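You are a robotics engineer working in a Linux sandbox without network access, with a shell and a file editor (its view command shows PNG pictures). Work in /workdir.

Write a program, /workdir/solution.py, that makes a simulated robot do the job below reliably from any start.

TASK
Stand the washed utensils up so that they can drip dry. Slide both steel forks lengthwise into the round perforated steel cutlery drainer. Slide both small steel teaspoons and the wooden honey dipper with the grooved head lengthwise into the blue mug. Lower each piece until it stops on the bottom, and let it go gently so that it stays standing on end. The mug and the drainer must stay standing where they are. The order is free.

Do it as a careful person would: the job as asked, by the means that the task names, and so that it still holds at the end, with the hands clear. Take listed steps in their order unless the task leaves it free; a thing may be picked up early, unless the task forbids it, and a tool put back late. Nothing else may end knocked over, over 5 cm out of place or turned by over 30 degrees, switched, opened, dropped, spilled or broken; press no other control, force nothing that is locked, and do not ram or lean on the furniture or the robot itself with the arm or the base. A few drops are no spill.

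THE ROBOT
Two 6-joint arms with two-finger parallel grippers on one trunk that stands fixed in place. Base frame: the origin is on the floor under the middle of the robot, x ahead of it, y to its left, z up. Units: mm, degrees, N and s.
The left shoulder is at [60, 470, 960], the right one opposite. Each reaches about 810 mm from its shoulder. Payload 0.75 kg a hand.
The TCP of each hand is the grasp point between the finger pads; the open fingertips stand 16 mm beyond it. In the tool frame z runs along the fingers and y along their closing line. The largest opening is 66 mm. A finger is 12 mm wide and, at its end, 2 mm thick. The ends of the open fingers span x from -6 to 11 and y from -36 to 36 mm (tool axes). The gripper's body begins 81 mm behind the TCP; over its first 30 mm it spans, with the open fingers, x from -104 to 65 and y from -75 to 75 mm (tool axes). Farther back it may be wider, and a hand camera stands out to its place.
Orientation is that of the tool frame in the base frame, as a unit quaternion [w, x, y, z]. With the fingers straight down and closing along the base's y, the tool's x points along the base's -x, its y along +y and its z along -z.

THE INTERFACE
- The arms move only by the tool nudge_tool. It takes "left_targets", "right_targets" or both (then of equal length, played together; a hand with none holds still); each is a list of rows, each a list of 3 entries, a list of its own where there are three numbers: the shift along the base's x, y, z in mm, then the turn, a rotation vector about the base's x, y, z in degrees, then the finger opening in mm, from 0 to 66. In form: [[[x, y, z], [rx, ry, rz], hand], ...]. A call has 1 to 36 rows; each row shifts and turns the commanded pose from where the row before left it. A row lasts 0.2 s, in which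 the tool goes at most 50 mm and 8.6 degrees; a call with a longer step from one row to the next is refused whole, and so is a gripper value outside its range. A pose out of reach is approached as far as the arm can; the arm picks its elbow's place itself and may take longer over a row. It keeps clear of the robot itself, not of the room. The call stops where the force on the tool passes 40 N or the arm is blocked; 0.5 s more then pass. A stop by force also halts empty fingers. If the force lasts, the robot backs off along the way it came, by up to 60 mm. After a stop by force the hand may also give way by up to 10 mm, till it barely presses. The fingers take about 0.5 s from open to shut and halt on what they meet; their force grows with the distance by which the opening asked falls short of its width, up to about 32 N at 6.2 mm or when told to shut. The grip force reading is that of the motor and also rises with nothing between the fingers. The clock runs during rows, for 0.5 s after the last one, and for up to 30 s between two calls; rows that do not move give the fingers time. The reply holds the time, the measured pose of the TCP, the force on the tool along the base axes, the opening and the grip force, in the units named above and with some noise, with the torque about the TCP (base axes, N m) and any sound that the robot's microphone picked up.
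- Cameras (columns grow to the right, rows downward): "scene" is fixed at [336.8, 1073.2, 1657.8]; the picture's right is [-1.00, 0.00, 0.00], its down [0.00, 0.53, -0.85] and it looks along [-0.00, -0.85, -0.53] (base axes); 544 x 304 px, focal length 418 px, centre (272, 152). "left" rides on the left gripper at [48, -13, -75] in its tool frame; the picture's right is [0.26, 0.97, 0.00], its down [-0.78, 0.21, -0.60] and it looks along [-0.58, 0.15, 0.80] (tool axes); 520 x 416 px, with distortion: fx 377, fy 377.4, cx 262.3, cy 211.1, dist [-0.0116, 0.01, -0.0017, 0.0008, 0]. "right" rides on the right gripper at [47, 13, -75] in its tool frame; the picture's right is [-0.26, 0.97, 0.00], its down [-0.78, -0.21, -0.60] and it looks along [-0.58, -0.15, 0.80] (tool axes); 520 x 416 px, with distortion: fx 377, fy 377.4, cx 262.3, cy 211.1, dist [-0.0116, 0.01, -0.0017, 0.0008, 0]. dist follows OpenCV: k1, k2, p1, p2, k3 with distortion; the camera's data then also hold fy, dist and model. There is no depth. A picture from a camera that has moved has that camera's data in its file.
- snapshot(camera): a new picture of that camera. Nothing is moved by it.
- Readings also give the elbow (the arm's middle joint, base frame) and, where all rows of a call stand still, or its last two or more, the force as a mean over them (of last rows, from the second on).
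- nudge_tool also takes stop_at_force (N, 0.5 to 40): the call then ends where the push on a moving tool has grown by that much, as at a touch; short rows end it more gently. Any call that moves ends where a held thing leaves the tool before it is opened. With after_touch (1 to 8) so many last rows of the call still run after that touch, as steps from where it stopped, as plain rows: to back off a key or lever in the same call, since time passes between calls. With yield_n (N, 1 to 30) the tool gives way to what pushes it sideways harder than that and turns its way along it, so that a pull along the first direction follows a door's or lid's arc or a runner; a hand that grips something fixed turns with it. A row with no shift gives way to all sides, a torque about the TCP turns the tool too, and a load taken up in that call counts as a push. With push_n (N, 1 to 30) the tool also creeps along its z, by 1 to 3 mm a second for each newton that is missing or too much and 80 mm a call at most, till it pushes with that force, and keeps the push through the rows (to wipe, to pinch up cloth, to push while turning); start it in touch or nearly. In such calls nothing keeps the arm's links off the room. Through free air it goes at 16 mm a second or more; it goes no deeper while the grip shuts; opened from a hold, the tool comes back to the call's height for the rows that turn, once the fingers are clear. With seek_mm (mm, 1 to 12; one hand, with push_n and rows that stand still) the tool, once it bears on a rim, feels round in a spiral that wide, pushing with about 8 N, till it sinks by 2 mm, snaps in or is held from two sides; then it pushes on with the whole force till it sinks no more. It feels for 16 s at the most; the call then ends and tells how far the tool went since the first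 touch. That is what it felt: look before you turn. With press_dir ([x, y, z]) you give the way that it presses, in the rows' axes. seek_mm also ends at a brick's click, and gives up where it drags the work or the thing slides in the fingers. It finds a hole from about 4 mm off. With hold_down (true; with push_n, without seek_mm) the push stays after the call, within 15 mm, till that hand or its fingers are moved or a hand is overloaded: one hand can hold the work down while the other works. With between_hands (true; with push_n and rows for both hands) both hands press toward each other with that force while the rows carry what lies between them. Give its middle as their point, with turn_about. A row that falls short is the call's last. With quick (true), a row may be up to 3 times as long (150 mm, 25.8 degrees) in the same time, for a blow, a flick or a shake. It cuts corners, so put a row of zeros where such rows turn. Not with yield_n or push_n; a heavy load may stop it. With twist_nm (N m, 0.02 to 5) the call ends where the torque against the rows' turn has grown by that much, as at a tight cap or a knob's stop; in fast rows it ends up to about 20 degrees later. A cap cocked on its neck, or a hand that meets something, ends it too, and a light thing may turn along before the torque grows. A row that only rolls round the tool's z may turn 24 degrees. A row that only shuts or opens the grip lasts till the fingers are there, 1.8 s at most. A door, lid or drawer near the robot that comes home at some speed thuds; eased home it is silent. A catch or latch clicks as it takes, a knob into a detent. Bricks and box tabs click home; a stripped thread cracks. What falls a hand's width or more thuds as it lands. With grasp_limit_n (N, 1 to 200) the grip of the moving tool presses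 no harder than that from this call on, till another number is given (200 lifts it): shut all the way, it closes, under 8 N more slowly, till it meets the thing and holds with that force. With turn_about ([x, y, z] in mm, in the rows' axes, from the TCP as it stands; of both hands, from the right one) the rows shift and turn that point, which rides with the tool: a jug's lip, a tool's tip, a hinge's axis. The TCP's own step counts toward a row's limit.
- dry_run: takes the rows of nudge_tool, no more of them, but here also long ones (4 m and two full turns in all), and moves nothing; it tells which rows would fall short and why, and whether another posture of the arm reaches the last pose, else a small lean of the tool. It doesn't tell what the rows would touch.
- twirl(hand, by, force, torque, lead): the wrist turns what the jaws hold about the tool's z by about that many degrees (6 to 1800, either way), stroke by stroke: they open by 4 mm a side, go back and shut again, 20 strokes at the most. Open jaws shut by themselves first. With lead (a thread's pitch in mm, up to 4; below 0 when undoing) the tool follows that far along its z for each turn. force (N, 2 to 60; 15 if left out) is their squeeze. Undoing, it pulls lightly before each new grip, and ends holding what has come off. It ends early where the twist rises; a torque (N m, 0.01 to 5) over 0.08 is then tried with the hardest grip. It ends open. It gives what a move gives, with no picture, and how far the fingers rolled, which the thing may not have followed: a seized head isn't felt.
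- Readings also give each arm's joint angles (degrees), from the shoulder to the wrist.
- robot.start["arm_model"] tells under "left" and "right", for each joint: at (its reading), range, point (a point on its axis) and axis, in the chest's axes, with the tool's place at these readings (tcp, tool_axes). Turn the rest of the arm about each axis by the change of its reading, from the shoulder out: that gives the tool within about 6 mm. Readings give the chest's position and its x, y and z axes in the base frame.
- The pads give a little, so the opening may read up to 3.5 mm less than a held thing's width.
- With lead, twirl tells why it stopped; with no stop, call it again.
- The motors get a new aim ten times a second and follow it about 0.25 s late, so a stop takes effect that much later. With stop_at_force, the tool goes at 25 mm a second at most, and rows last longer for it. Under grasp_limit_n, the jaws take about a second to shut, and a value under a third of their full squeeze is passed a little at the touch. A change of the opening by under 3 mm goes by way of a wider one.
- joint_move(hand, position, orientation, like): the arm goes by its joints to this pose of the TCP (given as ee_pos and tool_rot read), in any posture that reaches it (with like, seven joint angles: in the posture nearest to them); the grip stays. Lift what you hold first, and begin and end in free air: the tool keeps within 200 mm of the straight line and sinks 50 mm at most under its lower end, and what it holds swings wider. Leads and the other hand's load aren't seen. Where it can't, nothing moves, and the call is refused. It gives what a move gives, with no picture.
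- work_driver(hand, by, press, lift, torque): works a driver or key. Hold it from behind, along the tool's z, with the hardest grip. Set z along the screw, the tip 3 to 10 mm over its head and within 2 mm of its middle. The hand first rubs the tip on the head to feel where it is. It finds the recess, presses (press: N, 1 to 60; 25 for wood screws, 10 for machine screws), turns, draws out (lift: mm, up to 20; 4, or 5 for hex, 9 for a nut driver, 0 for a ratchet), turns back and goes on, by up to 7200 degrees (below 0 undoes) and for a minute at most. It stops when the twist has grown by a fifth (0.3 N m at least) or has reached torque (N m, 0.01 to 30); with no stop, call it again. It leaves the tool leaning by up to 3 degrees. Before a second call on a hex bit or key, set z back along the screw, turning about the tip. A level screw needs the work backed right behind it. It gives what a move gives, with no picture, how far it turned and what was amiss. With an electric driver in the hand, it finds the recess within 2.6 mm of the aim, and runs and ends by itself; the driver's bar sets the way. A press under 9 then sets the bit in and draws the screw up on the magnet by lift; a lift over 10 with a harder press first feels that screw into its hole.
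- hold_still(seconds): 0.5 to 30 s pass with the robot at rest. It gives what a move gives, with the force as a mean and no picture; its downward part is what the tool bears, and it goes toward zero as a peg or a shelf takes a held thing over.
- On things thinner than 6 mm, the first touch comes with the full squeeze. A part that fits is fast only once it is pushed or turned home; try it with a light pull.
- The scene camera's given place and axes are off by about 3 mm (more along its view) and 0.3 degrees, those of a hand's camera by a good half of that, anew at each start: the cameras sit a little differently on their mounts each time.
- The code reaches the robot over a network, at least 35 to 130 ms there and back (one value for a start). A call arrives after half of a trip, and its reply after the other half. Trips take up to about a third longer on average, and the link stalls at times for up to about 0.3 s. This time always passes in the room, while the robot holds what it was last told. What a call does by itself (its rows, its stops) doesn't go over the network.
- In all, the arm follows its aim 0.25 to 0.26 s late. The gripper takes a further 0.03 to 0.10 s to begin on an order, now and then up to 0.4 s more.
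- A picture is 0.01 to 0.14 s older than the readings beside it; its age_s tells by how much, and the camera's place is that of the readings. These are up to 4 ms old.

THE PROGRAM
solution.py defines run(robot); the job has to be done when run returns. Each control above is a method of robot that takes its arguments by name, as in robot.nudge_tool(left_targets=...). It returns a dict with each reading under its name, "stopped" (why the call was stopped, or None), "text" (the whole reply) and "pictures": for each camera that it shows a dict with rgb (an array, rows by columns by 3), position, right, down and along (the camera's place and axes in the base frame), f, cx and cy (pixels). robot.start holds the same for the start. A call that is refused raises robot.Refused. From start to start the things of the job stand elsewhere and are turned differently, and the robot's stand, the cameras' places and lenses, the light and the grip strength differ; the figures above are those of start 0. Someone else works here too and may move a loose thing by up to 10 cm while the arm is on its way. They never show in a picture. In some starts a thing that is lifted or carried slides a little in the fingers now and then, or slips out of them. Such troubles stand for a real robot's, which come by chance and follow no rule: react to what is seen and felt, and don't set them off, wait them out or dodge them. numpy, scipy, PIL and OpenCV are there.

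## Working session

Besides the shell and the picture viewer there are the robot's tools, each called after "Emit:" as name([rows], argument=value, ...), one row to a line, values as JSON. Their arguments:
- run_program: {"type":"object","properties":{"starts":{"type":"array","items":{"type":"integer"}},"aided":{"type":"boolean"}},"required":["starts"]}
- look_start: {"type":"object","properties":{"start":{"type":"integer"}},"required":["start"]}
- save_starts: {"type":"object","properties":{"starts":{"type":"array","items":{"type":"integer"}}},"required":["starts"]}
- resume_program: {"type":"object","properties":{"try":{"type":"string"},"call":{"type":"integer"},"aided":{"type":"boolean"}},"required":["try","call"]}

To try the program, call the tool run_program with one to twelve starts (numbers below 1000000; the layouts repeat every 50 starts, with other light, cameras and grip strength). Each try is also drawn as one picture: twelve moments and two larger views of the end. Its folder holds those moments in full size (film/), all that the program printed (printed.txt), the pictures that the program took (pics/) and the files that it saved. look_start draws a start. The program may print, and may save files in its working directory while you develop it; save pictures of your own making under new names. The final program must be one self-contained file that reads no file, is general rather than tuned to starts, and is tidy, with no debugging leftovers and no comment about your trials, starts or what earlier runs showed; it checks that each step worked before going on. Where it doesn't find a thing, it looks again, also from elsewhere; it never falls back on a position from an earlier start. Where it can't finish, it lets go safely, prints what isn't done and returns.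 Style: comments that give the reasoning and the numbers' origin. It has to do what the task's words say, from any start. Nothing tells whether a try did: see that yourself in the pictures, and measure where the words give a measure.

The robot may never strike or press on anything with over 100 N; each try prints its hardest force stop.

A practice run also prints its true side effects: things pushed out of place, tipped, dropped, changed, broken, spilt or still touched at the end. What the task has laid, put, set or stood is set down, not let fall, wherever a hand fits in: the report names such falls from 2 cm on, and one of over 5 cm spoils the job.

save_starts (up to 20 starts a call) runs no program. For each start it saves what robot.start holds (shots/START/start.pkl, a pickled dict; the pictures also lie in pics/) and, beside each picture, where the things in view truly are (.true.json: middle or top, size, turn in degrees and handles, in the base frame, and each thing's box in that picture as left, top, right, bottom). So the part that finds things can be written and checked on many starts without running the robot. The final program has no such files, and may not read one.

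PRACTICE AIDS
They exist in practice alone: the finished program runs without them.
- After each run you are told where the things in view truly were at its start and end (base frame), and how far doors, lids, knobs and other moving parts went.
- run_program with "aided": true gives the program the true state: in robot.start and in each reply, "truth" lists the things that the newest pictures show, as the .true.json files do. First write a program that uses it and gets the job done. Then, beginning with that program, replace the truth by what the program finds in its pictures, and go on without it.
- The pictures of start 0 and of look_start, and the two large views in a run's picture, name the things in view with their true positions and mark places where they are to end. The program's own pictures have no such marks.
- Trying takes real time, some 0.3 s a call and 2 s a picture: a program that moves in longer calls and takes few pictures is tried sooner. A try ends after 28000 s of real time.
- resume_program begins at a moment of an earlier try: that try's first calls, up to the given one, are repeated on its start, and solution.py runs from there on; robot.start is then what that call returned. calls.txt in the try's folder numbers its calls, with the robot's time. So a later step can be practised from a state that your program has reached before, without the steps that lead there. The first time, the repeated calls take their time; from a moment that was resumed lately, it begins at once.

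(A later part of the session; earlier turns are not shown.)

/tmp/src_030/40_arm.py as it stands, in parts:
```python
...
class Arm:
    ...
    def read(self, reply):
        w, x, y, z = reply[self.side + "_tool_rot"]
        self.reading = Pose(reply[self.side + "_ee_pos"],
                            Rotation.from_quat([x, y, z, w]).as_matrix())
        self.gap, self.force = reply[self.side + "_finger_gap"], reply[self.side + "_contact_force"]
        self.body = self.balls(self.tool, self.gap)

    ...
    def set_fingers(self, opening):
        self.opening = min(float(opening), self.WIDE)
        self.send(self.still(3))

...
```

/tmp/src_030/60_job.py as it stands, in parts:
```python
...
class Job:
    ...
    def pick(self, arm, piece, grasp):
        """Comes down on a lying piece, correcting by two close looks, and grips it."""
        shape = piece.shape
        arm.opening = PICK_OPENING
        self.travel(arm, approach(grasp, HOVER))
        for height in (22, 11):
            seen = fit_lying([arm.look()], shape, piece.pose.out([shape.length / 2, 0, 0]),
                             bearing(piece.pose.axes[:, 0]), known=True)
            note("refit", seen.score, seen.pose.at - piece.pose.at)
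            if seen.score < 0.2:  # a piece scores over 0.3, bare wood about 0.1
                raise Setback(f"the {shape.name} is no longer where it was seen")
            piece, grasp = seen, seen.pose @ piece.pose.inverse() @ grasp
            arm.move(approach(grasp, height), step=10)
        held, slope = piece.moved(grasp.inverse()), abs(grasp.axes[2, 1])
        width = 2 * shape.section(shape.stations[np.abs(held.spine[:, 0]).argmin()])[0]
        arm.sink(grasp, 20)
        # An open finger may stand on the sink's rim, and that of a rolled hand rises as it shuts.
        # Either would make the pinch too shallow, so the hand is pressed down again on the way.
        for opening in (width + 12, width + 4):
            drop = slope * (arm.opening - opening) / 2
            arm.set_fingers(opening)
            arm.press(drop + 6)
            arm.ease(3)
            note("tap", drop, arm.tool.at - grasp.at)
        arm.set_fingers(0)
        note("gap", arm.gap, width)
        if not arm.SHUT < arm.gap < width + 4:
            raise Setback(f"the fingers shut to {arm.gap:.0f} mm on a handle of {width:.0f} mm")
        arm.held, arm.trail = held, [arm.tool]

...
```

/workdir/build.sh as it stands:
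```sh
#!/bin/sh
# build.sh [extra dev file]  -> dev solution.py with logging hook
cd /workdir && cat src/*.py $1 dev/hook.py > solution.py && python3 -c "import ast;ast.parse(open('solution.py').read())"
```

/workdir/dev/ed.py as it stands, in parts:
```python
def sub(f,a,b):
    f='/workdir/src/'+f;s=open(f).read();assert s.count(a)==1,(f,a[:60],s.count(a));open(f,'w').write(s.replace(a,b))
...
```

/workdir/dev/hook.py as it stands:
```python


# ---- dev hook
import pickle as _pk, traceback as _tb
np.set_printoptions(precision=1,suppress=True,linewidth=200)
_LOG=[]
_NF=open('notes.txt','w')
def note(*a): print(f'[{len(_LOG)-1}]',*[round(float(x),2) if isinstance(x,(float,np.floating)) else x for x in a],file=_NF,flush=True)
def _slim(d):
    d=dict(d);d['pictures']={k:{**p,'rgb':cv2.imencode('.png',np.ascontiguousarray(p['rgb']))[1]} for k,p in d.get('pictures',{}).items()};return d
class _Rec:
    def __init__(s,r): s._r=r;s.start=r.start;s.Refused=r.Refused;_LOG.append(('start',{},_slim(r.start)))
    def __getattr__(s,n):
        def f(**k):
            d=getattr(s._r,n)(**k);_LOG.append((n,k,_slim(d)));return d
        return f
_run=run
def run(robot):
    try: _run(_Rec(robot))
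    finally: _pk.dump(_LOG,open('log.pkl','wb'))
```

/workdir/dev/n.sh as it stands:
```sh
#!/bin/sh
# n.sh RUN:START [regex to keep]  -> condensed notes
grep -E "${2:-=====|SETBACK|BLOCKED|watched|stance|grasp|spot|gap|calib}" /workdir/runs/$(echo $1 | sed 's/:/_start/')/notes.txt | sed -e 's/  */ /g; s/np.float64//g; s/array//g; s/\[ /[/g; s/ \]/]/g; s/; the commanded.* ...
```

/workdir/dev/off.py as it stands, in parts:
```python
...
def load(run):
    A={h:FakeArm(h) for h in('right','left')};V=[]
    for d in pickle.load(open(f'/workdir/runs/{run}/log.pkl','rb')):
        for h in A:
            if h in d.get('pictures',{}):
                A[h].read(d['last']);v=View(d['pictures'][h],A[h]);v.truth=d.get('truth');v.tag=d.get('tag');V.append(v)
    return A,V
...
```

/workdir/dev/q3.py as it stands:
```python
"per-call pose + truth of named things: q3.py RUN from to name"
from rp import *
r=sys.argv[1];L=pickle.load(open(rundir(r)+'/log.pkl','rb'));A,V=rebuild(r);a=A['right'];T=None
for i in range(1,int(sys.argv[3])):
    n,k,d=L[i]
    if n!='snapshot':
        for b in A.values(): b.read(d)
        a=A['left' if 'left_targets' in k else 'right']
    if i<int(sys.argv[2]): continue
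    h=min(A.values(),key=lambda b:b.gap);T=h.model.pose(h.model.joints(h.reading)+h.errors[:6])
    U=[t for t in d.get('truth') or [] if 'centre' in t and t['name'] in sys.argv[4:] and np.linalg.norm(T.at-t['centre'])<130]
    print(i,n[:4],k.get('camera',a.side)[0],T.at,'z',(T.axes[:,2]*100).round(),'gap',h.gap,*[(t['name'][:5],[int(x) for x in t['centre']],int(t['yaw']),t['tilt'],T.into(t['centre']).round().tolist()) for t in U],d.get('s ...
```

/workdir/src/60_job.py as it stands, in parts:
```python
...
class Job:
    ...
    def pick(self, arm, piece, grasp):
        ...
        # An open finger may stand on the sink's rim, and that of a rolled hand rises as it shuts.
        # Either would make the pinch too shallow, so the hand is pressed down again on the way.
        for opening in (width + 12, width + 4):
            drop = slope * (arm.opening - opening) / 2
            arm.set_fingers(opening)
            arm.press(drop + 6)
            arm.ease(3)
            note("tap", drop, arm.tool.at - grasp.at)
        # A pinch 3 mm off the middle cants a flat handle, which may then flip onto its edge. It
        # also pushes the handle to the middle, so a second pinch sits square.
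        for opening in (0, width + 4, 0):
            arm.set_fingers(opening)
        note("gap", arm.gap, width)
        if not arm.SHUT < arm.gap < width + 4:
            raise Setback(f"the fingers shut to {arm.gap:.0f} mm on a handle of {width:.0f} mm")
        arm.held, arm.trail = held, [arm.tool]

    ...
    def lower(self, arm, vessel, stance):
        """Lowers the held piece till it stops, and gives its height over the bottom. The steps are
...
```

Emit:
run_program(starts=[138,136,141], aided=true)

```text
start 138: the program ran to its end; ended at 520 s after 405 calls; force stops 0; side effects: none; picture: runs/040_start138/film.png
truly, at the start (base frame, mm): fork middle [350.0, -221.0, 911.0], turned 94.0 degrees; fork middle [415.0, -177.0, 911.0], turned -94.0 degrees; teaspoon middle [347.0, 199.0, 907.0], turned 102.0 degrees; small spoon middle [409.0, 284.0, 902.0], turned 0.0 degrees; honey dipper middle [469.0, -178.0, 909.0], turned 0.0 degrees; mug middle [356.0, 10.0, 947.0], turned 161.0 degrees; black plate middle [519.0, 71.0, 1168.0], turned -80.0 degrees; drinking glass middle [555.0, -3.0, 1034.0], turned -89.0 degrees; drinking glass middle [591.0, 163.0, 1034.0], turned -10.0 degrees; cutlery drainer middle [577.0, -153.0, 967.0], turned 92.0 degrees; deep bowl middle [620.0, 88.0, 1158.0], turned -77.0 degrees; drinking glass middle [623.0, 9.0, 1034.0], turned -69.0 degrees; bamboo dish rack middle [651.0, 94.0, 1021.0], turned -80.0 degrees; flowered plate middle [667.0, 97.0, 1183.0], turned -77.0 degrees; grey-rimmed plate middle [695.0, 106.0, 1158.0], turned -78.0 degrees; drinking glass middle [692.0, 22.0, 1034.0], turned -51.0 degrees
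truly, at the end (base frame, mm): fork middle [350.0, -221.0, 911.0], turned 94.0 degrees; fork middle [415.0, -177.0, 911.0], turned -94.0 degrees; teaspoon middle [397.0, 17.0, 974.0], turned -152.0 degrees; mug top [373.0, 4.0, 907.0], turned 161.0 degrees; small spoon middle [409.0, 284.0, 902.0], turned 0.0 degrees; honey dipper middle [469.0, -178.0, 909.0], turned 0.0 degrees; mug middle [356.0, 10.0, 947.0], turned 161.0 degrees; black plate middle [519.0, 71.0, 1168.0], turned -80.0 degrees; drinking glass middle [555.0, -3.0, 1034.0], turned -89.0 degrees; drinking glass middle [623.0, 9.0, 1034.0], turned -69.0 degrees; deep bowl middle [620.0, 88.0, 1158.0], turned -77.0 degrees; drinking glass middle [591.0, 163.0, 1034.0], turned -10.0 degrees; cutlery drainer middle [577.0, -153.0, 967.0], turned 92.0 degrees; bamboo dish rack middle [651.0, 94.0, 1021.0], turned -80.0 degrees; flowered plate middle [667.0, 97.0, 1183.0], turned -77.0 degrees; drinking glass middle [692.0, 22.0, 1034.0], turned -51.0 degrees
truly, parts that move: tap spout turns from -15 (shut) to 50 (open) degrees: 0 at the start, 0 to 0 on the way, 0 at the end; pan cupboard door turns from 0 (shut) to 92 (open) degrees: 0 at the start, 0 to 0 on the way, 0 at the end
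False 5.5 first 8.4 [([340.0, 199.0, 907.0], 1, 103.0)] second 8.4 [([341.0, 199.0, 907.0], 0, 102.0)] 0.3 | lifted 8.4 [([342.0, 198.0, 919.0], 0, 102.0)]
False -5.5 first 8.4 [([345.0, 201.0, 907.0], 0, 102.0)] second 8.4 [([345.0, 201.0, 907.0], 0, 102.0)] 0.2 | lifted 8.4 [([346.0, 200.0, 919.0], 0, 102.0)]
False 5.5 first 8.4 [([339.0, 200.0, 907.0], 5, 103.0)] second 8.4 [([338.0, 200.0, 907.0], 5, 103.0)] -1.2 | lifted 8.4 [([338.0, 199.0, 919.0], 5, 103.0)]
False -5.5 first 7.7 [([342.0, 202.0, 907.0], 13, 104.0)] second 7.9 [([343.0, 202.0, 907.0], 12, 104.0)] -1.4 | lifted 7.9 [([344.0, 201.0, 921.0], 12, 104.0)]
True 5.5 first 13.2 [([340.0, 201.0, 907.0], 13, 101.0)] second 7.7 [([336.0, 200.0, 907.0], 13, 105.0)] -1.0 | lifted 7.7 [([339.0, 198.0, 923.0], 13, 105.0)]
True -6.5 first 13.4 [([338.0, 203.0, 907.0], 18, 107.0)] second 7.9 [([342.0, 204.0, 907.0], 17, 103.0)] 2.2 | lifted 7.7 [([344.0, 204.0, 920.0], 16, 103.0)]
True 6.5 first 12.0 [([338.0, 204.0, 907.0], 18, 96.0)] second 7.7 [([338.0, 204.0, 907.0], 17, 99.0)] 1.5 | lifted 7.7 [([339.0, 203.0, 917.0], 17, 99.0)]
True -5.5 first 13.2 [([338.0, 204.0, 907.0], 18, 101.0)] second 1.9 [([349.0, 205.0, 912.0], 92, 96.0)] 1.0 | lifted 1.9 [([351.0, 203.0, 925.0], 92, 96.0)]
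placed [([397.0, 17.0, 974.0], 109, -152.0)]

start 136: the program ran to its end; ended at 470 s after 353 calls; force stops 0; side effects: none; picture: runs/040_start136/film.png
truly, at the start (base frame, mm): fork middle [295.0, -330.0, 911.0], turned -90.0 degrees; cutlery drainer top [560.0, -228.0, 903.0], turned -90.0 degrees; fork middle [363.0, -318.0, 911.0], turned 83.0 degrees; teaspoon middle [270.0, 159.0, 907.0], turned 82.0 degrees; small spoon middle [359.0, 184.0, 902.0], turned 0.0 degrees; honey dipper middle [419.0, -278.0, 909.0], turned 0.0 degrees; mug middle [329.0, 25.0, 947.0], turned 177.0 degrees; black plate middle [469.0, -29.0, 1168.0], turned -80.0 degrees; drinking glass middle [541.0, 63.0, 1034.0], turned -10.0 degrees; drinking glass middle [505.0, -103.0, 1034.0], turned -89.0 degrees; deep bowl middle [570.0, -12.0, 1158.0], turned -77.0 degrees; bamboo dish rack middle [601.0, -6.0, 1021.0], turned -80.0 degrees; cutlery drainer middle [560.0, -229.0, 967.0], turned -72.0 degrees; dish cloth middle [567.0, -364.0, 910.0], its own corners [[466.0, -320.0, 903.0], [474.0, -418.0, 912.0], [664.0, -380.0, 919.0], [662.0, -334.0, 903.0]], 39% lying open; nylon fork middle [649.0, -214.0, 998.0], turned -21.0 degrees; deep nylon spoon middle [687.0, -198.0, 1021.0], turned -61.0 degrees
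truly, at the end (base frame, mm): fork middle [295.0, -330.0, 911.0], turned -90.0 degrees; fork middle [363.0, -318.0, 911.0], turned 83.0 degrees; teaspoon middle [374.0, 34.0, 975.0], turned -155.0 degrees; mug top [347.0, 24.0, 907.0], turned 177.0 degrees; small spoon middle [359.0, 184.0, 902.0], turned 0.0 degrees; honey dipper middle [419.0, -278.0, 909.0], turned 0.0 degrees; mug middle [329.0, 25.0, 947.0], turned 177.0 degrees; black plate middle [469.0, -29.0, 1168.0], turned -80.0 degrees; drinking glass middle [505.0, -103.0, 1034.0], turned -89.0 degrees; drinking glass middle [541.0, 63.0, 1034.0], turned -10.0 degrees; deep bowl middle [570.0, -12.0, 1158.0], turned -77.0 degrees; bamboo dish rack middle [601.0, -6.0, 1021.0], turned -80.0 degrees; dish cloth middle [567.0, -364.0, 910.0], its own corners [[466.0, -320.0, 903.0], [474.0, -418.0, 912.0], [664.0, -380.0, 919.0], [662.0, -334.0, 903.0]], 39% lying open; cutlery drainer middle [560.0, -229.0, 967.0], turned -72.0 degrees
truly, parts that move: tap spout turns from -15 (shut) to 50 (open) degrees: 0 at the start, 0 to 0 on the way, 0 at the end; pan cupboard door turns from 0 (shut) to 92 (open) degrees: 0 at the start, 0 to 0 on the way, 0 at the end
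False 5.5 first 7.8 [([264.0, 161.0, 907.0], 18, 81.0)] second 7.8 [([264.0, 161.0, 907.0], 17, 81.0)] 2.6 | lifted 7.8 [([265.0, 160.0, 920.0], 16, 81.0)]
False -5.5 first 8.0 [([268.0, 161.0, 907.0], 17, 82.0)] second 8.0 [([268.0, 161.0, 907.0], 17, 82.0)] 1.4 | lifted 8.0 [([270.0, 158.0, 921.0], 17, 82.0)]
False 5.5 first 7.8 [([264.0, 164.0, 907.0], 18, 78.0)] second 1.6 [([256.0, 165.0, 910.0], 88, 80.0)] -0.2 | lifted 1.6 [([257.0, 163.0, 921.0], 88, 80.0)]
False -5.5 first 7.8 [([274.0, 162.0, 907.0], 20, 73.0)] second 8.2 [([273.0, 162.0, 907.0], 0, 72.0)] 3.4 | lifted 8.2 [([275.0, 159.0, 919.0], 0, 72.0)]
True 5.5 first 11.7 [([273.0, 163.0, 907.0], 18, 71.0)] second 7.8 [([270.0, 164.0, 907.0], 19, 72.0)] -2.1 | lifted 7.8 [([270.0, 165.0, 923.0], 20, 72.0)]
True -6.5 first 12.1 [([270.0, 165.0, 907.0], 18, 78.0)] second 7.8 [([271.0, 165.0, 907.0], 17, 77.0)] -0.0 | lifted 7.8 [([272.0, 163.0, 922.0], 17, 77.0)]
True 6.5 first 11.9 [([269.0, 165.0, 907.0], 18, 73.0)] second 7.9 [([268.0, 166.0, 907.0], 22, 73.0)] 0.3 | lifted 1.6 [([274.0, 163.0, 922.0], 93, 73.0)]
placed [([374.0, 34.0, 975.0], 106, -155.0)]

start 141: the program ran to its end; ended at 279 s after 230 calls; force stops 0; side effects: teaspoon on the floor; teaspoon was dropped, not set down; picture: runs/040_start141/film.png
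truly, at the start (base frame, mm): fork middle [329.0, -329.0, 911.0], turned 81.0 degrees; fork middle [405.0, -280.0, 911.0], turned -90.0 degrees; teaspoon middle [335.0, 127.0, 907.0], turned -115.0 degrees; small spoon middle [409.0, 234.0, 902.0], turned 0.0 degrees; honey dipper middle [469.0, -228.0, 909.0], turned 0.0 degrees; mug middle [374.0, -27.0, 947.0], turned 92.0 degrees; black plate middle [519.0, 21.0, 1168.0], turned -80.0 degrees; drinking glass middle [555.0, -53.0, 1034.0], turned -89.0 degrees; drinking glass middle [591.0, 113.0, 1034.0], turned -10.0 degrees; deep bowl middle [620.0, 38.0, 1158.0], turned -77.0 degrees; drinking glass middle [623.0, -41.0, 1034.0], turned -69.0 degrees; bamboo dish rack middle [651.0, 44.0, 1021.0], turned -80.0 degrees; cutlery drainer middle [610.0, -179.0, 967.0], turned -72.0 degrees; dish cloth middle [617.0, -314.0, 910.0], its own corners [[516.0, -270.0, 903.0], [524.0, -368.0, 912.0], [714.0, -330.0, 919.0], [712.0, -284.0, 903.0]], 39% lying open; drinking glass middle [692.0, -29.0, 1034.0], turned -51.0 degrees; nylon fork middle [699.0, -164.0, 998.0], turned -21.0 degrees
truly, at the end (base frame, mm): fork middle [329.0, -329.0, 911.0], turned 81.0 degrees; fork middle [405.0, -280.0, 911.0], turned -90.0 degrees; small spoon middle [409.0, 234.0, 902.0], turned 0.0 degrees; honey dipper middle [469.0, -228.0, 909.0], turned 0.0 degrees; mug middle [374.0, -27.0, 947.0], turned 92.0 degrees; drinking glass middle [591.0, 113.0, 1034.0], turned -10.0 degrees; black plate middle [519.0, 21.0, 1168.0], turned -80.0 degrees; drinking glass middle [555.0, -53.0, 1034.0], turned -89.0 degrees; bamboo dish rack middle [651.0, 44.0, 1021.0], turned -80.0 degrees; deep bowl middle [620.0, 38.0, 1158.0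], turned -77.0 degrees; dish cloth middle [617.0, -314.0, 910.0], its own corners [[516.0, -270.0, 903.0], [524.0, -368.0, 912.0], [714.0, -330.0, 919.0], [712.0, -284.0, 903.0]], 39% lying open; cutlery drainer middle [610.0, -179.0, 967.0], turned -72.0 degrees
truly, parts that move: tap spout turns from -15 (shut) to 50 (open) degrees: 0 at the start, 0 to 0 on the way, 0 at the end; pan cupboard door turns from 0 (shut) to 92 (open) degrees: 0 at the start, 0 to 0 on the way, 0 at the end
False 5.5 first 7.5 [([336.0, 126.0, 907.0], 19, -115.0)] second 8.4 [([338.0, 125.0, 907.0], 2, -114.0)] -1.4 | lifted 8.4 [([339.0, 124.0, 917.0], 2, -114.0)]
False -5.5 first 8.1 [([331.0, 128.0, 907.0], 4, -114.0)] second 8.1 [([331.0, 128.0, 907.0], 5, -114.0)] -1.5 | lifted 8.4 [([332.0, 127.0, 919.0], 5, -114.0)]
False 5.5 first 8.4 [([334.0, 128.0, 907.0], 5, -114.0)] second 8.4 [([334.0, 127.0, 907.0], 4, -113.0)] -1.4 | lifted 8.4 [([336.0, 125.0, 920.0], 4, -113.0)]
14 -5.5 the fingers shut to 0 mm on a handle of 8 mm [([329.0, 153.0, 7.0], 4, -162.0)]
14 5.5 the teaspoon is no longer where it was seen [([329.0, 153.0, 7.0], 5, -162.0)]
14 -6.5 the teaspoon is no longer where it was seen [([329.0, 153.0, 7.0], 5, -162.0)]
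14 6.5 the teaspoon is no longer where it was seen [([329.0, 153.0, 7.0], 5, -162.0)]
14 -5.5 the teaspoon is no longer where it was seen [([329.0, 153.0, 7.0], 5, -162.0)]
14 5 the teaspoon is no longer where it was seen [([329.0, 153.0, 7.0], 5, -162.0)]
```

```bash
cd /workdir/dev; python3 - <<'EOF'
import pickle,numpy as np
def show(run,a,b,h='left'):
    L=pickle.load(open(f'/workdir/runs/{run}/log.pkl','rb'))
    for i in range(a,b):
        n,k,d=L[i]
        if h+'_targets' in k: print(i,len(k[h+'_targets']),round(k[h+'_targets'][0][2],1),d[h+'_ee_pos'],d[h+'_finger_gap'],d[h+'_gripper_force'],d[h+'_contact_force'],[(t['centre'],t['tilt'],t['yaw']) for t in d['truth'] if t['name']=='teaspoon' and 'centre' in t],d['stopped'] or '',[l for l in d['text'].split('\n') if 'sound' in l.lower() or 'thud' in l])
import re
g=[int(l[1:l.index(']')]) for l in open('/workdir/runs/040_start141/notes.txt') if ' gap 0' in l][0]
show('040_start141',g-9,g+1)
EOF
./n.sh 020:23 '=====|SETB|gap|grasp|watched' | sed -n '/teaspoon/,$p' | head -24
```

```text
193 3 20.5 [344.6, 180.3, 917.6] 20.4 0.4 [-6.3, 5.7, 0.4] [([334.0, 128.0, 907.0], 13, -112.0)]  []
194 3 12.5 [344.1, 180.1, 917.7] 12.3 0.1 [-5.6, 4.6, 0.1] [([332.0, 129.0, 907.0], 13, -110.0)]  []
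195 3 12.5 [344.7, 179.9, 917.3] 11.4 0.1 [4.1, -4.0, 18.6] [([332.0, 129.0, 907.0], 13, -110.0)]  []
196 3 12.5 [344.6, 180.0, 917.3] 11.4 0.0 [0.2, 0.5, 10.2] [([332.0, 129.0, 907.0], 13, -110.0)]  []
197 3 12.5 [344.4, 180.0, 917.4] 11.7 0.0 [-2.1, 2.3, 5.3] [([332.0, 129.0, 907.0], 13, -110.0)]  []
198 3 12.5 [344.3, 180.0, 917.4] 12.0 0.0 [-2.1, 2.1, 3.5] [([332.0, 129.0, 907.0], 13, -110.0)]  []
199 3 12.5 [344.1, 180.5, 917.3] 12.3 0.1 [-3.6, 3.7, 0.4] [([332.0, 129.0, 907.0], 13, -109.0)]  []
200 3 0.0 [344.4, 180.9, 917.3] 1.5 32.8 [-2.4, -0.1, 3.0] [([332.0, 129.0, 912.0], 88, -112.0)]  []
201 3 12.5 [344.2, 181.0, 917.3] 12.6 0.1 [-3.7, 2.4, 1.3] [([280.0, 153.0, 56.0], 130, 146.0)]  ['heard: thud, thud']
202 3 0.0 [344.3, 181.0, 917.3] 0.0 22.8 [-3.7, 2.8, 0.1] [([329.0, 153.0, 7.0], 4, -162.0)]  []
[175] ===== teaspoon left [356.8 231.5 903.3] 0.47
[181] grasp teaspoon 14 -5 0 13.59 1.58
[196] gap 8.3 8.7
[209] watched 2 [1.6 -0.4 0.] 0.28 [-0.2 -0. -6.5]
[235] ===== teaspoon left [358.4 59.2 908.4] 0.33
[235] grasp teaspoon none
[235] grasp teaspoon 81.2 0 20 17.53 3.77
[259] gap 1.6 4.55
[274] grasp teaspoon 14 0 0 24.23 0.0
[276] SETBACK the teaspoon is no longer where it was seen 30.4
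[317] ===== teaspoon left [283.1 80.4 906.9] 0.3
[323] grasp teaspoon 14 0 0 19.88 0.0
[337] gap 7.8 8.45
[339] SETBACK the left arm was stopped: stopped in row 9 (left hand): the held thing left the tool 0.0
[386] ===== honey dipper right [343.2 -207.5 909.3] 0.4
[393] grasp honey dipper none
[393] grasp honey dipper 63.2 0 20 12.12 3.53
[417] gap 6.5 7.4
[431] grasp honey dipper 22 0 0 18.78 0.0
[433] SETBACK the honey dipper is no longer where it was seen 29.6
[472] ===== honey dipper right [431.4 -270.3 908.3] 0.41
[479] grasp honey dipper 22 0 4 13.4 0.3
[505] gap 6.8 7.4
[518] watched 2 [-1.2 0.5 0.] 0.43 [-7.3 -0. -1.1]
```

```bash
cd /workdir/dev && python3 rp.py 040:141 3 0.7 165-180; python3 q3.py 020:23 337 340 teaspoon;  n=$(grep -m1 watched ../runs/040_start136/notes.txt | sed 's/\].*//; s/\[//'); python3 q3.py 040:136 $((n-14)) $((n-9)) teaspoon; n=$(grep -m1 watched ../runs/040_start138/notes.txt | sed 's/\].*//; s/\[//'); python3 q3.py 040:138 $((n-14)) $((n-9)) teaspoon; ./n.sh 040:136 watched;  ./n.sh 040:138 watched
```

```text
337 nudg l [313.6 129.7 915.9] z [  -0.    1. -100.] gap 7.8 ('teasp', [285, 79, 907], -121, 13, [-58.0, 2.0, 9.0]) 
338 nudg l [ 372.5   78.1 1067.2] z [95. 30. -4.] gap 1.6 ('teasp', [389, 75, 1006], -115, 86, [-60.0, 8.0, 17.0]) 
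339 nudg l [ 343.6 -105.  1172.4] z [ 89. -41. -20.] gap 0.0 stopped in row 9 (left hand): the held thing left the tool; the commanded pose is now the measured one
313 nudg l [254.3 120.6 917. ] z [  -1.    0. -100.] gap 7.9 ('teasp', [268, 166, 907], 73, 22, [-47.0, -1.0, 10.0]) 
314 nudg l [255.8 118.  928.8] z [  -1.   -0. -100.] gap 1.6 ('teasp', [274, 163, 922], 73, 93, [-48.0, -5.0, 7.0]) 
315 nudg l [ 359.9  173.2 1084.3] z [ 42. -91.  -4.] gap 1.6 ('teasp', [365, 163, 1032], 105, 90, [-52.0, -1.0, 13.0]) 
316 nudg l [ 361.3    1.3 1180.6] z [ 30. -94. -17.] gap 1.6 ('teasp', [362, -3, 1127], 102, 89, [-52.0, 1.0, 13.0]) 
317 nudg r [ 361.8    0.6 1182.1] z [ 30. -94. -16.] gap 1.6 ('teasp', [362, -4, 1128], 101, 89, [-53.0, 1.0, 13.0]) 
366 nudg l [353.  151.6 915.7] z [   1.    0. -100.] gap 1.9 ('teasp', [349, 205, 912], 96, 92, [-53.0, -4.0, 4.0]) 
367 nudg l [354.8 149.9 928.6] z [   1.    0. -100.] gap 1.9 ('teasp', [351, 203, 925], 96, 92, [-53.0, -4.0, 4.0]) 
368 nudg l [ 421.3  273.9 1082.9] z [ 76. -64.  -2.] gap 1.7 ('teasp', [430, 272, 1028], 99, 87, [-55.0, -3.0, 9.0]) 
369 nudg l [ 385.   -20.6 1173.4] z [ 10. -98. -17.] gap 1.7 ('teasp', [386, -23, 1117], 90, 89, [-55.0, -1.0, 12.0]) 
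370 nudg r [ 386.   -20.6 1174.2] z [ 10. -98. -17.] gap 1.7 ('teasp', [387, -23, 1118], 89, 89, [-55.0, -1.0, 12.0]) 
[327] watched 2 [0.8 3.6 -0.] 0.31 [8. -5.8 -0.4]
[380] watched 2 [6.8 3.1 -0.] 0.25 [2.2 -5.8 4.1]
```

View /workdir/v/a.png

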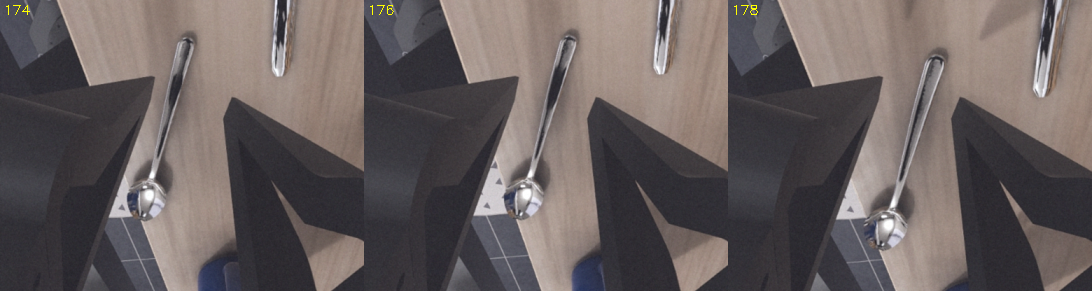

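```bash
cd /workdir/dev && cat > /tmp/e4.py <<'EOF'
import sys;sys.path.insert(0,'/workdir/dev')
from ed import *
sub('60_job.py','''        # A pinch 3 mm off the middle cants a flat handle, which may then flip onto its edge. It
        # also pushes the handle to the middle, so a second pinch sits square.
        for opening in (0, width + 4, 0):
            arm.set_fingers(opening)
''','''        arm.set_fingers(0)
''')
EOF
python3 /tmp/e4.py; grep -h "left the tool" ../runs/03[1-4]*/printed.txt | cut -c1-90; cat > ct.py <<'EOF'
"side error at the pinch against the cant of the handle"
import pickle,glob,re,numpy as np,sys
from scipy.spatial.transform import Rotation
rows=[]
for d in sorted(sum((glob.glob(f'/workdir/runs/{a}*') for a in sys.argv[1:]),[])):
    try: N=open(d+'/notes.txt').read().split('\n');L=pickle.load(open(d+'/log.pkl','rb'))
    except Exception: continue
    for j,l in enumerate(N):
        m=re.match(r'\[(\d+)\] gap (\S+) (\S+)',l)
        if not m or 'tap' not in N[j-1]: continue
        i=int(m[1]);r=L[i][2];h=list(L[i][1])[0][:-8];w,x,y,z=r[h+'_tool_rot'];R=Rotation.from_quat([x,y,z,w]).as_matrix();p=np.array(r[h+'_ee_pos'])
        vec=lambda s:np.array(re.findall(r'\[([^\]]*)\]',s)[-1].split(),float)
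        e=vec(N[j-1])@R[:,1];s=[q for q in N[:j] if ' sink ' in q][-1];e0=vec(s)@R[:,1]
        T=[t for t in r.get('truth') or [] if t['name'] in('fork','teaspoon','small spoon') and 'centre' in t]
        if not T: continue
        t=min(T,key=lambda t:np.linalg.norm((t['centre']-p)@R-[-65,0,5]))
        after=[L[k][2][h+'_finger_gap'] for k in range(i+1,i+3) if L[k][0]!='snapshot']
        rows.append((d[-12:],float(m[3]),float(m[2]),e0,e,t['tilt'],min(after)))
for w in (8.45,8.7,10.76):
    A=np.array([r[2:] for r in rows if r[1]==w]);print(w,len(A),'side err sd at touch %.1f at pinch %.1f'%(A[:,1].std(),A[:,2].std()))
    for lo,hi in ((0,.7),(.7,1.4),(1.4,2.1),(2.1,9)):
        B=A[(abs(A[:,2])>=lo)&(abs(A[:,2])<hi)];print('  ',lo,hi,len(B),'cant>9:',(B[:,3]>9).sum(),'lost',(B[:,4]<1).sum())
EOF
python3 ct.py 02[2-7] 030 033
```

```text
Setback: the right arm was stopped: stopped in row 8 (right hand): the held thing left the
Setback: the right arm was stopped: stopped in row 8 (right hand): the held thing left the
Setback: the right arm was stopped: stopped in row 13 (right hand): the held thing left th
Setback: the left arm was stopped: stopped in row 2 (left hand): the held thing left the t
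Setback: the right arm was stopped: stopped in row 13 (right hand): the held thing left th
8.45 12 side err sd at touch 0.5 at pinch 1.6
   0 0.7 2 cant>9: 0 lost 0
   0.7 1.4 5 cant>9: 0 lost 0
   1.4 2.1 2 cant>9: 0 lost 0
   2.1 9 3 cant>9: 0 lost 0
8.7 12 side err sd at touch 1.1 at pinch 1.4
   0 0.7 1 cant>9: 1 lost 0
   0.7 1.4 5 cant>9: 5 lost 0
   1.4 2.1 3 cant>9: 3 lost 0
   2.1 9 3 cant>9: 3 lost 0
10.76 21 side err sd at touch 0.8 at pinch 1.1
   0 0.7 8 cant>9: 0 lost 0
   0.7 1.4 9 cant>9: 0 lost 2
   1.4 2.1 2 cant>9: 0 lost 0
   2.1 9 2 cant>9: 0 lost 0
```

```bash
cd /workdir && ./build.sh; diff -r src /tmp/src_030 | grep -c '^[<>]'
```

```text
40
```

Emit:
run_program(starts=[137,138,140,142], aided=true)

```text
start 137: the program ran to its end; ended at 858 s after 421 calls; force stops 0; side effects: none; picture: runs/041_start137/film.png
truly, at the start (base frame, mm): fork middle [345.0, -280.0, 911.0], turned -90.0 degrees; fork middle [409.0, -286.0, 911.0], turned -81.0 degrees; teaspoon middle [328.0, 226.0, 907.0], turned 99.0 degrees; small spoon middle [409.0, 234.0, 902.0], turned 0.0 degrees; honey dipper middle [469.0, -228.0, 909.0], turned 0.0 degrees; mug middle [388.0, -94.0, 947.0], turned -179.0 degrees; black plate middle [519.0, 21.0, 1168.0], turned -80.0 degrees; drinking glass middle [555.0, -53.0, 1034.0], turned -89.0 degrees; drinking glass middle [591.0, 113.0, 1034.0], turned -10.0 degrees; cutlery drainer middle [610.0, -179.0, 967.0], turned -72.0 degrees; deep bowl middle [620.0, 38.0, 1158.0], turned -77.0 degrees; drinking glass middle [623.0, -41.0, 1034.0], turned -69.0 degrees; bamboo dish rack middle [651.0, 44.0, 1021.0], turned -80.0 degrees; dish cloth middle [617.0, -314.0, 910.0], its own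 corners [[516.0, -270.0, 903.0], [524.0, -368.0, 912.0], [714.0, -330.0, 919.0], [712.0, -284.0, 903.0]], 39% lying open; drinking glass middle [692.0, -29.0, 1034.0], turned -51.0 degrees; utensil pot middle [709.0, -138.0, 963.0], turned -90.0 degrees
truly, at the end (base frame, mm): fork middle [618.0, -220.0, 1000.0], turned 108.0 degrees; fork middle [579.0, -214.0, 1001.0], turned 46.0 degrees; teaspoon middle [395.0, -120.0, 975.0], turned 59.0 degrees; small spoon middle [386.0, -96.0, 973.0], turned 41.0 degrees; honey dipper middle [431.0, -80.0, 985.0], turned -7.0 degrees; black plate middle [519.0, 21.0, 1168.0], turned -80.0 degrees; drinking glass middle [591.0, 113.0, 1034.0], turned -10.0 degrees; mug middle [388.0, -94.0, 947.0], turned -179.0 degrees; dish cloth middle [617.0, -314.0, 910.0], its own corners [[516.0, -270.0, 903.0], [524.0, -368.0, 912.0], [714.0, -330.0, 919.0], [712.0, -284.0, 903.0]], 39% lying open; cutlery drainer middle [610.0, -179.0, 967.0], turned -72.0 degrees; deep bowl middle [620.0, 38.0, 1158.0], turned -77.0 degrees
truly, parts that move: tap spout turns from -15 (shut) to 50 (open) degrees: 0 at the start, 0 to 0 on the way, 0 at the end; pan cupboard door turns from 0 (shut) to 92 (open) degrees: 0 at the start, 0 to 0 on the way, 0 at the end
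A fork was set down in the drainer, but does not show plainly there.
All five pieces were stood up.

start 138: the program ran to its end; ended at 1164 s after 664 calls; force stops 0; side effects: none; picture: runs/041_start138/film.png
truly, at the start (base frame, mm): fork middle [350.0, -221.0, 911.0], turned 94.0 degrees; fork middle [415.0, -177.0, 911.0], turned -94.0 degrees; teaspoon middle [347.0, 199.0, 907.0], turned 102.0 degrees; small spoon middle [409.0, 284.0, 902.0], turned 0.0 degrees; honey dipper middle [469.0, -178.0, 909.0], turned 0.0 degrees; mug middle [356.0, 10.0, 947.0], turned 161.0 degrees; black plate middle [519.0, 71.0, 1168.0], turned -80.0 degrees; drinking glass middle [555.0, -3.0, 1034.0], turned -89.0 degrees; drinking glass middle [591.0, 163.0, 1034.0], turned -10.0 degrees; cutlery drainer middle [577.0, -153.0, 967.0], turned 92.0 degrees; deep bowl middle [620.0, 88.0, 1158.0], turned -77.0 degrees; drinking glass middle [623.0, 9.0, 1034.0], turned -69.0 degrees; bamboo dish rack middle [651.0, 94.0, 1021.0], turned -80.0 degrees; flowered plate middle [667.0, 97.0, 1183.0], turned -77.0 degrees; grey-rimmed plate middle [695.0, 106.0, 1158.0], turned -78.0 degrees; drinking glass middle [692.0, 22.0, 1034.0], turned -51.0 degrees
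truly, at the end (base frame, mm): fork middle [534.0, -146.0, 999.0], turned -10.0 degrees; fork middle [565.0, -196.0, 1000.0], turned 83.0 degrees; teaspoon middle [346.0, -6.0, 975.0], turned 32.0 degrees; mug top [373.0, 4.0, 907.0], turned 161.0 degrees; small spoon middle [374.0, -22.0, 973.0], turned 21.0 degrees; honey dipper middle [371.0, 33.0, 985.0], turned -4.0 degrees; black plate middle [519.0, 71.0, 1168.0], turned -80.0 degrees; drinking glass middle [591.0, 163.0, 1034.0], turned -10.0 degrees; deep bowl middle [620.0, 88.0, 1158.0], turned -77.0 degrees; mug middle [356.0, 10.0, 947.0], turned 161.0 degrees; cutlery drainer middle [577.0, -153.0, 967.0], turned 91.0 degrees; dish cloth middle [617.0, -264.0, 910.0], its own corners [[516.0, -220.0, 903.0], [524.0, -317.0, 911.0], [714.0, -280.0, 919.0], [712.0, -234.0, 903.0]], 39% lying open; flowered plate middle [667.0, 97.0, 1183.0], turned -77.0 degrees
truly, parts that move: tap spout turns from -15 (shut) to 50 (open) degrees: 0 at the start, 0 to 0 on the way, 0 at the end; pan cupboard door turns from 0 (shut) to 92 (open) degrees: 0 at the start, 0 to 0 on the way, 0 at the end
Setback: the teaspoon has rolled over in the fingers.
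Setback: the teaspoon has rolled over in the fingers.
Setback: the left arm was stopped: stopped in row 6 (left hand): the held thing left the tool; the commanded pose is now the measured one.
All five pieces were stood up.

start 140: the program ran to its end; ended at 1000 s after 547 calls; force stops 0; side effects: none; picture: runs/041_start140/film.png
truly, at the start (base frame, mm): fork middle [351.0, -289.0, 911.0], turned 94.0 degrees; fork middle [401.0, -216.0, 911.0], turned -87.0 degrees; teaspoon middle [363.0, 117.0, 907.0], turned -159.0 degrees; small spoon middle [409.0, 234.0, 902.0], turned 0.0 degrees; honey dipper middle [469.0, -228.0, 909.0], turned 0.0 degrees; mug middle [370.0, -13.0, 947.0], turned -158.0 degrees; black plate middle [519.0, 21.0, 1168.0], turned -80.0 degrees; drinking glass middle [555.0, -53.0, 1034.0], turned -89.0 degrees; cutlery drainer middle [610.0, -179.0, 967.0], turned -72.0 degrees; drinking glass middle [591.0, 113.0, 1034.0], turned -10.0 degrees; dish cloth middle [617.0, -314.0, 910.0], its own corners [[516.0, -270.0, 903.0], [524.0, -367.0, 912.0], [714.0, -330.0, 919.0], [712.0, -284.0, 903.0]], 39% lying open; deep bowl middle [620.0, 38.0, 1158.0], turned -77.0 degrees; drinking glass middle [623.0, -41.0, 1034.0], turned -69.0 degrees; bamboo dish rack middle [651.0, 44.0, 1021.0], turned -80.0 degrees; utensil pot middle [709.0, -138.0, 963.0], turned -90.0 degrees; sponge middle [755.0, -264.0, 962.0]
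truly, at the end (base frame, mm): fork middle [570.0, -174.0, 998.0], turned 12.0 degrees; fork middle [605.0, -221.0, 998.0], turned 83.0 degrees; teaspoon middle [410.0, -24.0, 975.0], turned 149.0 degrees; mug top [387.0, -6.0, 907.0], turned -158.0 degrees; small spoon middle [375.0, -33.0, 975.0], turned -39.0 degrees; honey dipper middle [406.0, 16.0, 985.0], turned -102.0 degrees; black plate middle [519.0, 21.0, 1168.0], turned -80.0 degrees; drinking glass middle [591.0, 113.0, 1034.0], turned -10.0 degrees; dish cloth middle [617.0, -314.0, 910.0], its own corners [[516.0, -270.0, 903.0], [524.0, -367.0, 912.0], [714.0, -330.0, 919.0], [712.0, -284.0, 903.0]], 39% lying open; mug middle [370.0, -13.0, 947.0], turned -158.0 degrees; cutlery drainer middle [610.0, -179.0, 967.0], turned -72.0 degrees
truly, parts that move: tap spout turns from -15 (shut) to 50 (open) degrees: 0 at the start, 0 to 0 on the way, 0 at the end; pan cupboard door turns from 0 (shut) to 92 (open) degrees: 0 at the start, 0 to 0 on the way, 0 at the end
Setback: the fork is not seen to hang as it was gripped.
A fork was set down in the drainer, but does not show plainly there.
All five pieces were stood up.

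start 142: the program ran to its end; ended at 781 s after 422 calls; force stops 0; side effects: none; picture: runs/041_start142/film.png
truly, at the start (base frame, mm): fork middle [343.0, -289.0, 911.0], turned 79.0 degrees; cutlery drainer top [572.0, -195.0, 903.0], turned 58.0 degrees; fork middle [414.0, -282.0, 911.0], turned 96.0 degrees; teaspoon middle [327.0, 202.0, 907.0], turned -87.0 degrees; small spoon middle [409.0, 234.0, 902.0], turned 0.0 degrees; honey dipper middle [469.0, -228.0, 909.0], turned 0.0 degrees; mug middle [352.0, -21.0, 947.0], turned -104.0 degrees; black plate middle [519.0, 21.0, 1168.0], turned -80.0 degrees; drinking glass middle [555.0, -53.0, 1034.0], turned -89.0 degrees; cutlery drainer middle [572.0, -194.0, 967.0], turned 76.0 degrees; drinking glass middle [591.0, 113.0, 1034.0], turned -10.0 degrees; drinking glass middle [623.0, -41.0, 1034.0], turned -69.0 degrees; deep bowl middle [620.0, 38.0, 1158.0], turned -77.0 degrees; dish cloth middle [617.0, -314.0, 910.0], its own corners [[516.0, -270.0, 903.0], [524.0, -367.0, 912.0], [714.0, -330.0, 919.0], [712.0, -284.0, 903.0]], 39% lying open; bamboo dish rack middle [651.0, 44.0, 1021.0], turned -80.0 degrees; nylon fork middle [700.0, -164.0, 998.0], turned -21.0 degrees
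truly, at the end (base frame, mm): fork middle [533.0, -179.0, 998.0], turned -10.0 degrees; fork middle [535.0, -218.0, 1000.0], turned 14.0 degrees; teaspoon middle [385.0, -4.0, 975.0], turned 178.0 degrees; small spoon middle [337.0, -23.0, 974.0], turned -15.0 degrees; honey dipper middle [331.0, 11.0, 985.0], turned -89.0 degrees; black plate middle [519.0, 21.0, 1168.0], turned -80.0 degrees; drinking glass middle [591.0, 113.0, 1034.0], turned -10.0 degrees; cutlery drainer middle [572.0, -194.0, 967.0], turned 76.0 degrees; dish cloth middle [617.0, -314.0, 910.0], its own corners [[516.0, -270.0, 903.0], [524.0, -367.0, 912.0], [714.0, -330.0, 919.0], [712.0, -284.0, 903.0]], 39% lying open; mug middle [352.0, -21.0, 947.0], turned -104.0 degrees
All five pieces were stood up.
```

```bash
cd /workdir/dev; ./n.sh 041:138 '=====|SETB|gap|grasp|watched|refit|tap|sink|raising' 120 | sed -n '/===== teaspoon/,$p' | cut -c1-120 | head -70; echo; ./n.sh 041:140 '=====|SETB|gap|grasp|watched|refit|tap|sink|raising' 120 | head -40
```

```text
[173] ===== teaspoon left [349.6 201.9 909.1] 0.53
[180] grasp teaspoon 14 0 0 19.88 0.0
[182] refit 0.36 [0.7 1.1 0.]
[184] refit 0.35 [0.2 -0.4 0.]
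[192] sink [10. 7.6 5.5 2.8 0.1 -1.3 -1.3 -1.3] [-2.2 0.8 -1.3] 6.2
[200] tap 0.0 [-2.9 0.9 -1.3]
[205] tap 0.0 [-3.6 0.9 -1.2]
[206] gap 7.7 8.45
[206] raising -1 -240 40 2 [81.3 -136.5 -7.2] 313.35
[206] raising 1 -20 -40 1 [81.3 -136.5 -7.2] 65.08
[207] SETBACK the teaspoon has rolled over in the fingers 1.7
[215] sink [10.4 7.8 4.8 3.2 0.4 -0.2 -0.3] [-0.1 -1.7 -0.3] 4.3
[258] ===== teaspoon left [409.8 287. 903.2] 0.48
[264] grasp teaspoon 14 -5 0 12.73 1.74
[266] refit 0.41 [0.5 0.2 0.]
[268] refit 0.36 [0.4 -0.3 0.]
[276] sink [10.8 8. 6.2 3.1 0.9 -0.5 -0.5 -0.8] [1. 1.8 -0.8] 5.9
[283] tap 0.0 [0.8 2. -0.9]
[288] tap 0.0 [1. 2.1 -0.6]
[289] gap 8.4 8.7
[289] raising -1 -240 40 1 [0. 0. 0.] 221.45
[289] raising 1 0 -40 1 [0.1 -70. -1.4] 22.92
[302] watched 2 [-2.6 0. -0.] 0.28 [4.7 0. 3.1]
[317] sink [10.1 7.4 4.8 2.3 0.2 -0.5 -0.6] [-0.7 0.1 -0.6] 4.38
[328] ===== honey dipper right [476.4 -175.2 908.9] 0.51
[335] grasp honey dipper none
[335] grasp honey dipper 92 0 20 14.98 2.09
[337] refit 0.31 [0. -1.2 0.]
[339] refit 0.42 [-0.2 1.1 0.]
[345] sink [10.6 7.4 5.5 5.4 5.4 5.4] [1.5 0.4 5.4] 7.39
[353] tap 1.81 [0.6 -1.2 3.6]
[358] tap 1.37 [0.9 -1. 2.4]
[359] gap 7.0 7.4
[369] sink [12.5 8.9 6.8 4.3 1.4 0.1 0.1 -0.1] [-0.2 1. -0.1] 4.97
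[372] grasp honey dipper 22 0 0 16.9 0.0
[374] refit 0.36 [0.9 0.5 0.4]
[376] refit 0.38 [-0.3 0. 0.]
[385] sink [8.5 5.7 3.8 3.1 1.9 -0.6 -3. -2.9 -2.9] [-1.1 0.8 -2.9] 8.57
[391] tap 0.02 [-1.2 0.9 -3.]
[397] tap 0.01 [-0.8 0.8 -2.8]
[398] gap 7.0 7.4
[398] raising -1 none
[398] raising 1 0 40 1 [0.6 79. -4.6] 23.57
[411] watched 2 [0.6 -1.4 -0.] 0.4 [3.6 -0. -4.7]
[426] sink [11.9 9. 6.7 5.4 4.1 4. 4.] [-0.2 0.5 4.] 7.1
[437] ===== teaspoon left [336.8 197.8 910.5] 0.31
[444] grasp teaspoon 14 0 0 19.82 0.0
[446] refit 0.29 [1.5 -2.4 0.]
[448] refit 0.29 [0.1 1. 0.]
[456] sink [9.8 7.7 5.6 3. 0.6 -1.9 -2.8 -2.8] [1. -0.4 -2.8] 4.9
[464] tap 0.0 [-0.3 -0.6 -2.9]
[469] tap 0.0 [-1.1 -1.1 -2.8]
[470] gap 7.9 8.45
[470] raising -1 -200 40 2 [90. 0. 0.] 318.61
[470] raising 1 -20 -40 1 [90. 0. 0.] 68.99
[471] SETBACK the teaspoon has rolled over in the fingers 1.9
[478] sink [8.2 3.2 3.1 1.4 0.4 0.3] [-1.5 1.4 0.3] 4.61
[519] ===== teaspoon left [324.4 196.5 908.2] 0.45
[525] grasp teaspoon 14 0 0 22.6 0.0
[527] refit 0.3 [-0.8 0.9 0.]
[529] refit 0.28 [0.7 -0.1 0.]
[537] sink [9.9 8.8 6.5 3.6 1.1 -0.5 -0.6 -0.6] [0.7 1. -0.6] 7.0
[543] tap 0.0 [-0.1 1. -0.5]
[549] tap 0.0 [-1.3 0.5 -0.6]
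[550] gap 7.9 8.45
[550] raising -1 -260 40 1 [104. -68.6 -3.6] 333.73
[550] raising 1 0 0 1 [90. 0. 0.] 66.74
[551] SETBACK the left arm was stopped: stopped in row 6 (left hand): the held thing left the tool 0.0
[591] ===== teaspoon left [348. 196.4 908.1] 0.31
[597] grasp teaspoon 14 0 0 12.73 0.18

[39] ===== fork right [348. -289.1 907.3] 0.44
[43] grasp fork 20 0 0 85.85 0.0
[45] refit 0.33 [-0.4 -0. 0.]
[47] refit 0.31 [-0.1 2.5 0.]
[54] sink [12. 9.3 6.3 3.7 1.3 -0.4 -0.6] [0.2 0.7 -0.6] 2.36
[61] tap 0.0 [-1. 1.5 -0.6]
[67] tap 0.0 [-1.1 1.5 -0.7]
[68] gap 10.6 10.76
[68] raising -1 20 -40 1 [50. 0. 0.] 56.62
[68] raising 1 -120 40 1 [50. 0. 0.] 260.87
[81] watched 2 [1. -2.3 -0.] 0.26 [-0.7 0. 14.7]
[81] SETBACK the fork is not seen to hang as it was gripped 10.6
[91] sink [9.8 8.1 5.6 3. 0.3 -0.2 -0.4] [-0.2 0.2 -0.4] 4.75
[133] ===== fork right [397.8 -216.6 907.8] 0.43
[138] grasp fork 20 0 0 25.53 0.0
[140] refit 0.42 [1.7 -1.4 0.]
[142] refit 0.42 [0.2 0. 0.]
[150] sink [10.9 8.1 6.1 3.3 1.5 -0.6 -0.6 -0.6] [0.3 0.1 -0.6] 6.04
[158] tap 0.0 [-0.9 -1.1 -0.5]
[163] tap 0.0 [-0.7 -1. -0.6]
[164] gap 10.6 10.76
[164] raising -1 240 -40 1 [45.1 97.4 -8.7] 205.04
[164] raising 1 0 0 1 [-4.9 97.4 -8.7] 18.9
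[177] watched 2 [0.3 -3.1 0.] 0.4 [-2.4 -0. -4.3]
[193] sink [12. 9.7 6.9 5. 2. 1. 0.8 0.8] [-1.4 0.2 0.8] 6.29
[201] ===== teaspoon left [405.4 232.5 902.1] 0.49
[208] grasp teaspoon 14 -5 0 12.73 1.74
[210] refit 0.42 [1. 0.4 0.]
[212] refit 0.35 [0. 0.1 0.]
[219] sink [10.3 8.1 5.5 3.3 1.4 1.4 1.4] [-0.5 -0.5 1.4] 6.09
[226] tap 0.0 [-1.5 -0.4 1.6]
[230] tap 0.0 [-1.7 -0.3 1.5]
[231] gap 8.2 8.7
[231] raising -1 -260 40 1 [-51. -70. -1.7] 339.83
[231] raising 1 0 -40 1 [-1.9 -140. -3.3] 30.91
[244] watched 2 [2.6 3.2 -0.] 0.34 [3.6 0. -3.2]
[259] sink [12. 8.8 6.1 4. 2.5 2.4 2.3] [1. 1.5 2.3] 5.34
[270] ===== teaspoon left [360. 115.9 908.1] 0.33
[270] grasp teaspoon none
[270] grasp teaspoon 70 0 0 11.9 2.42
```

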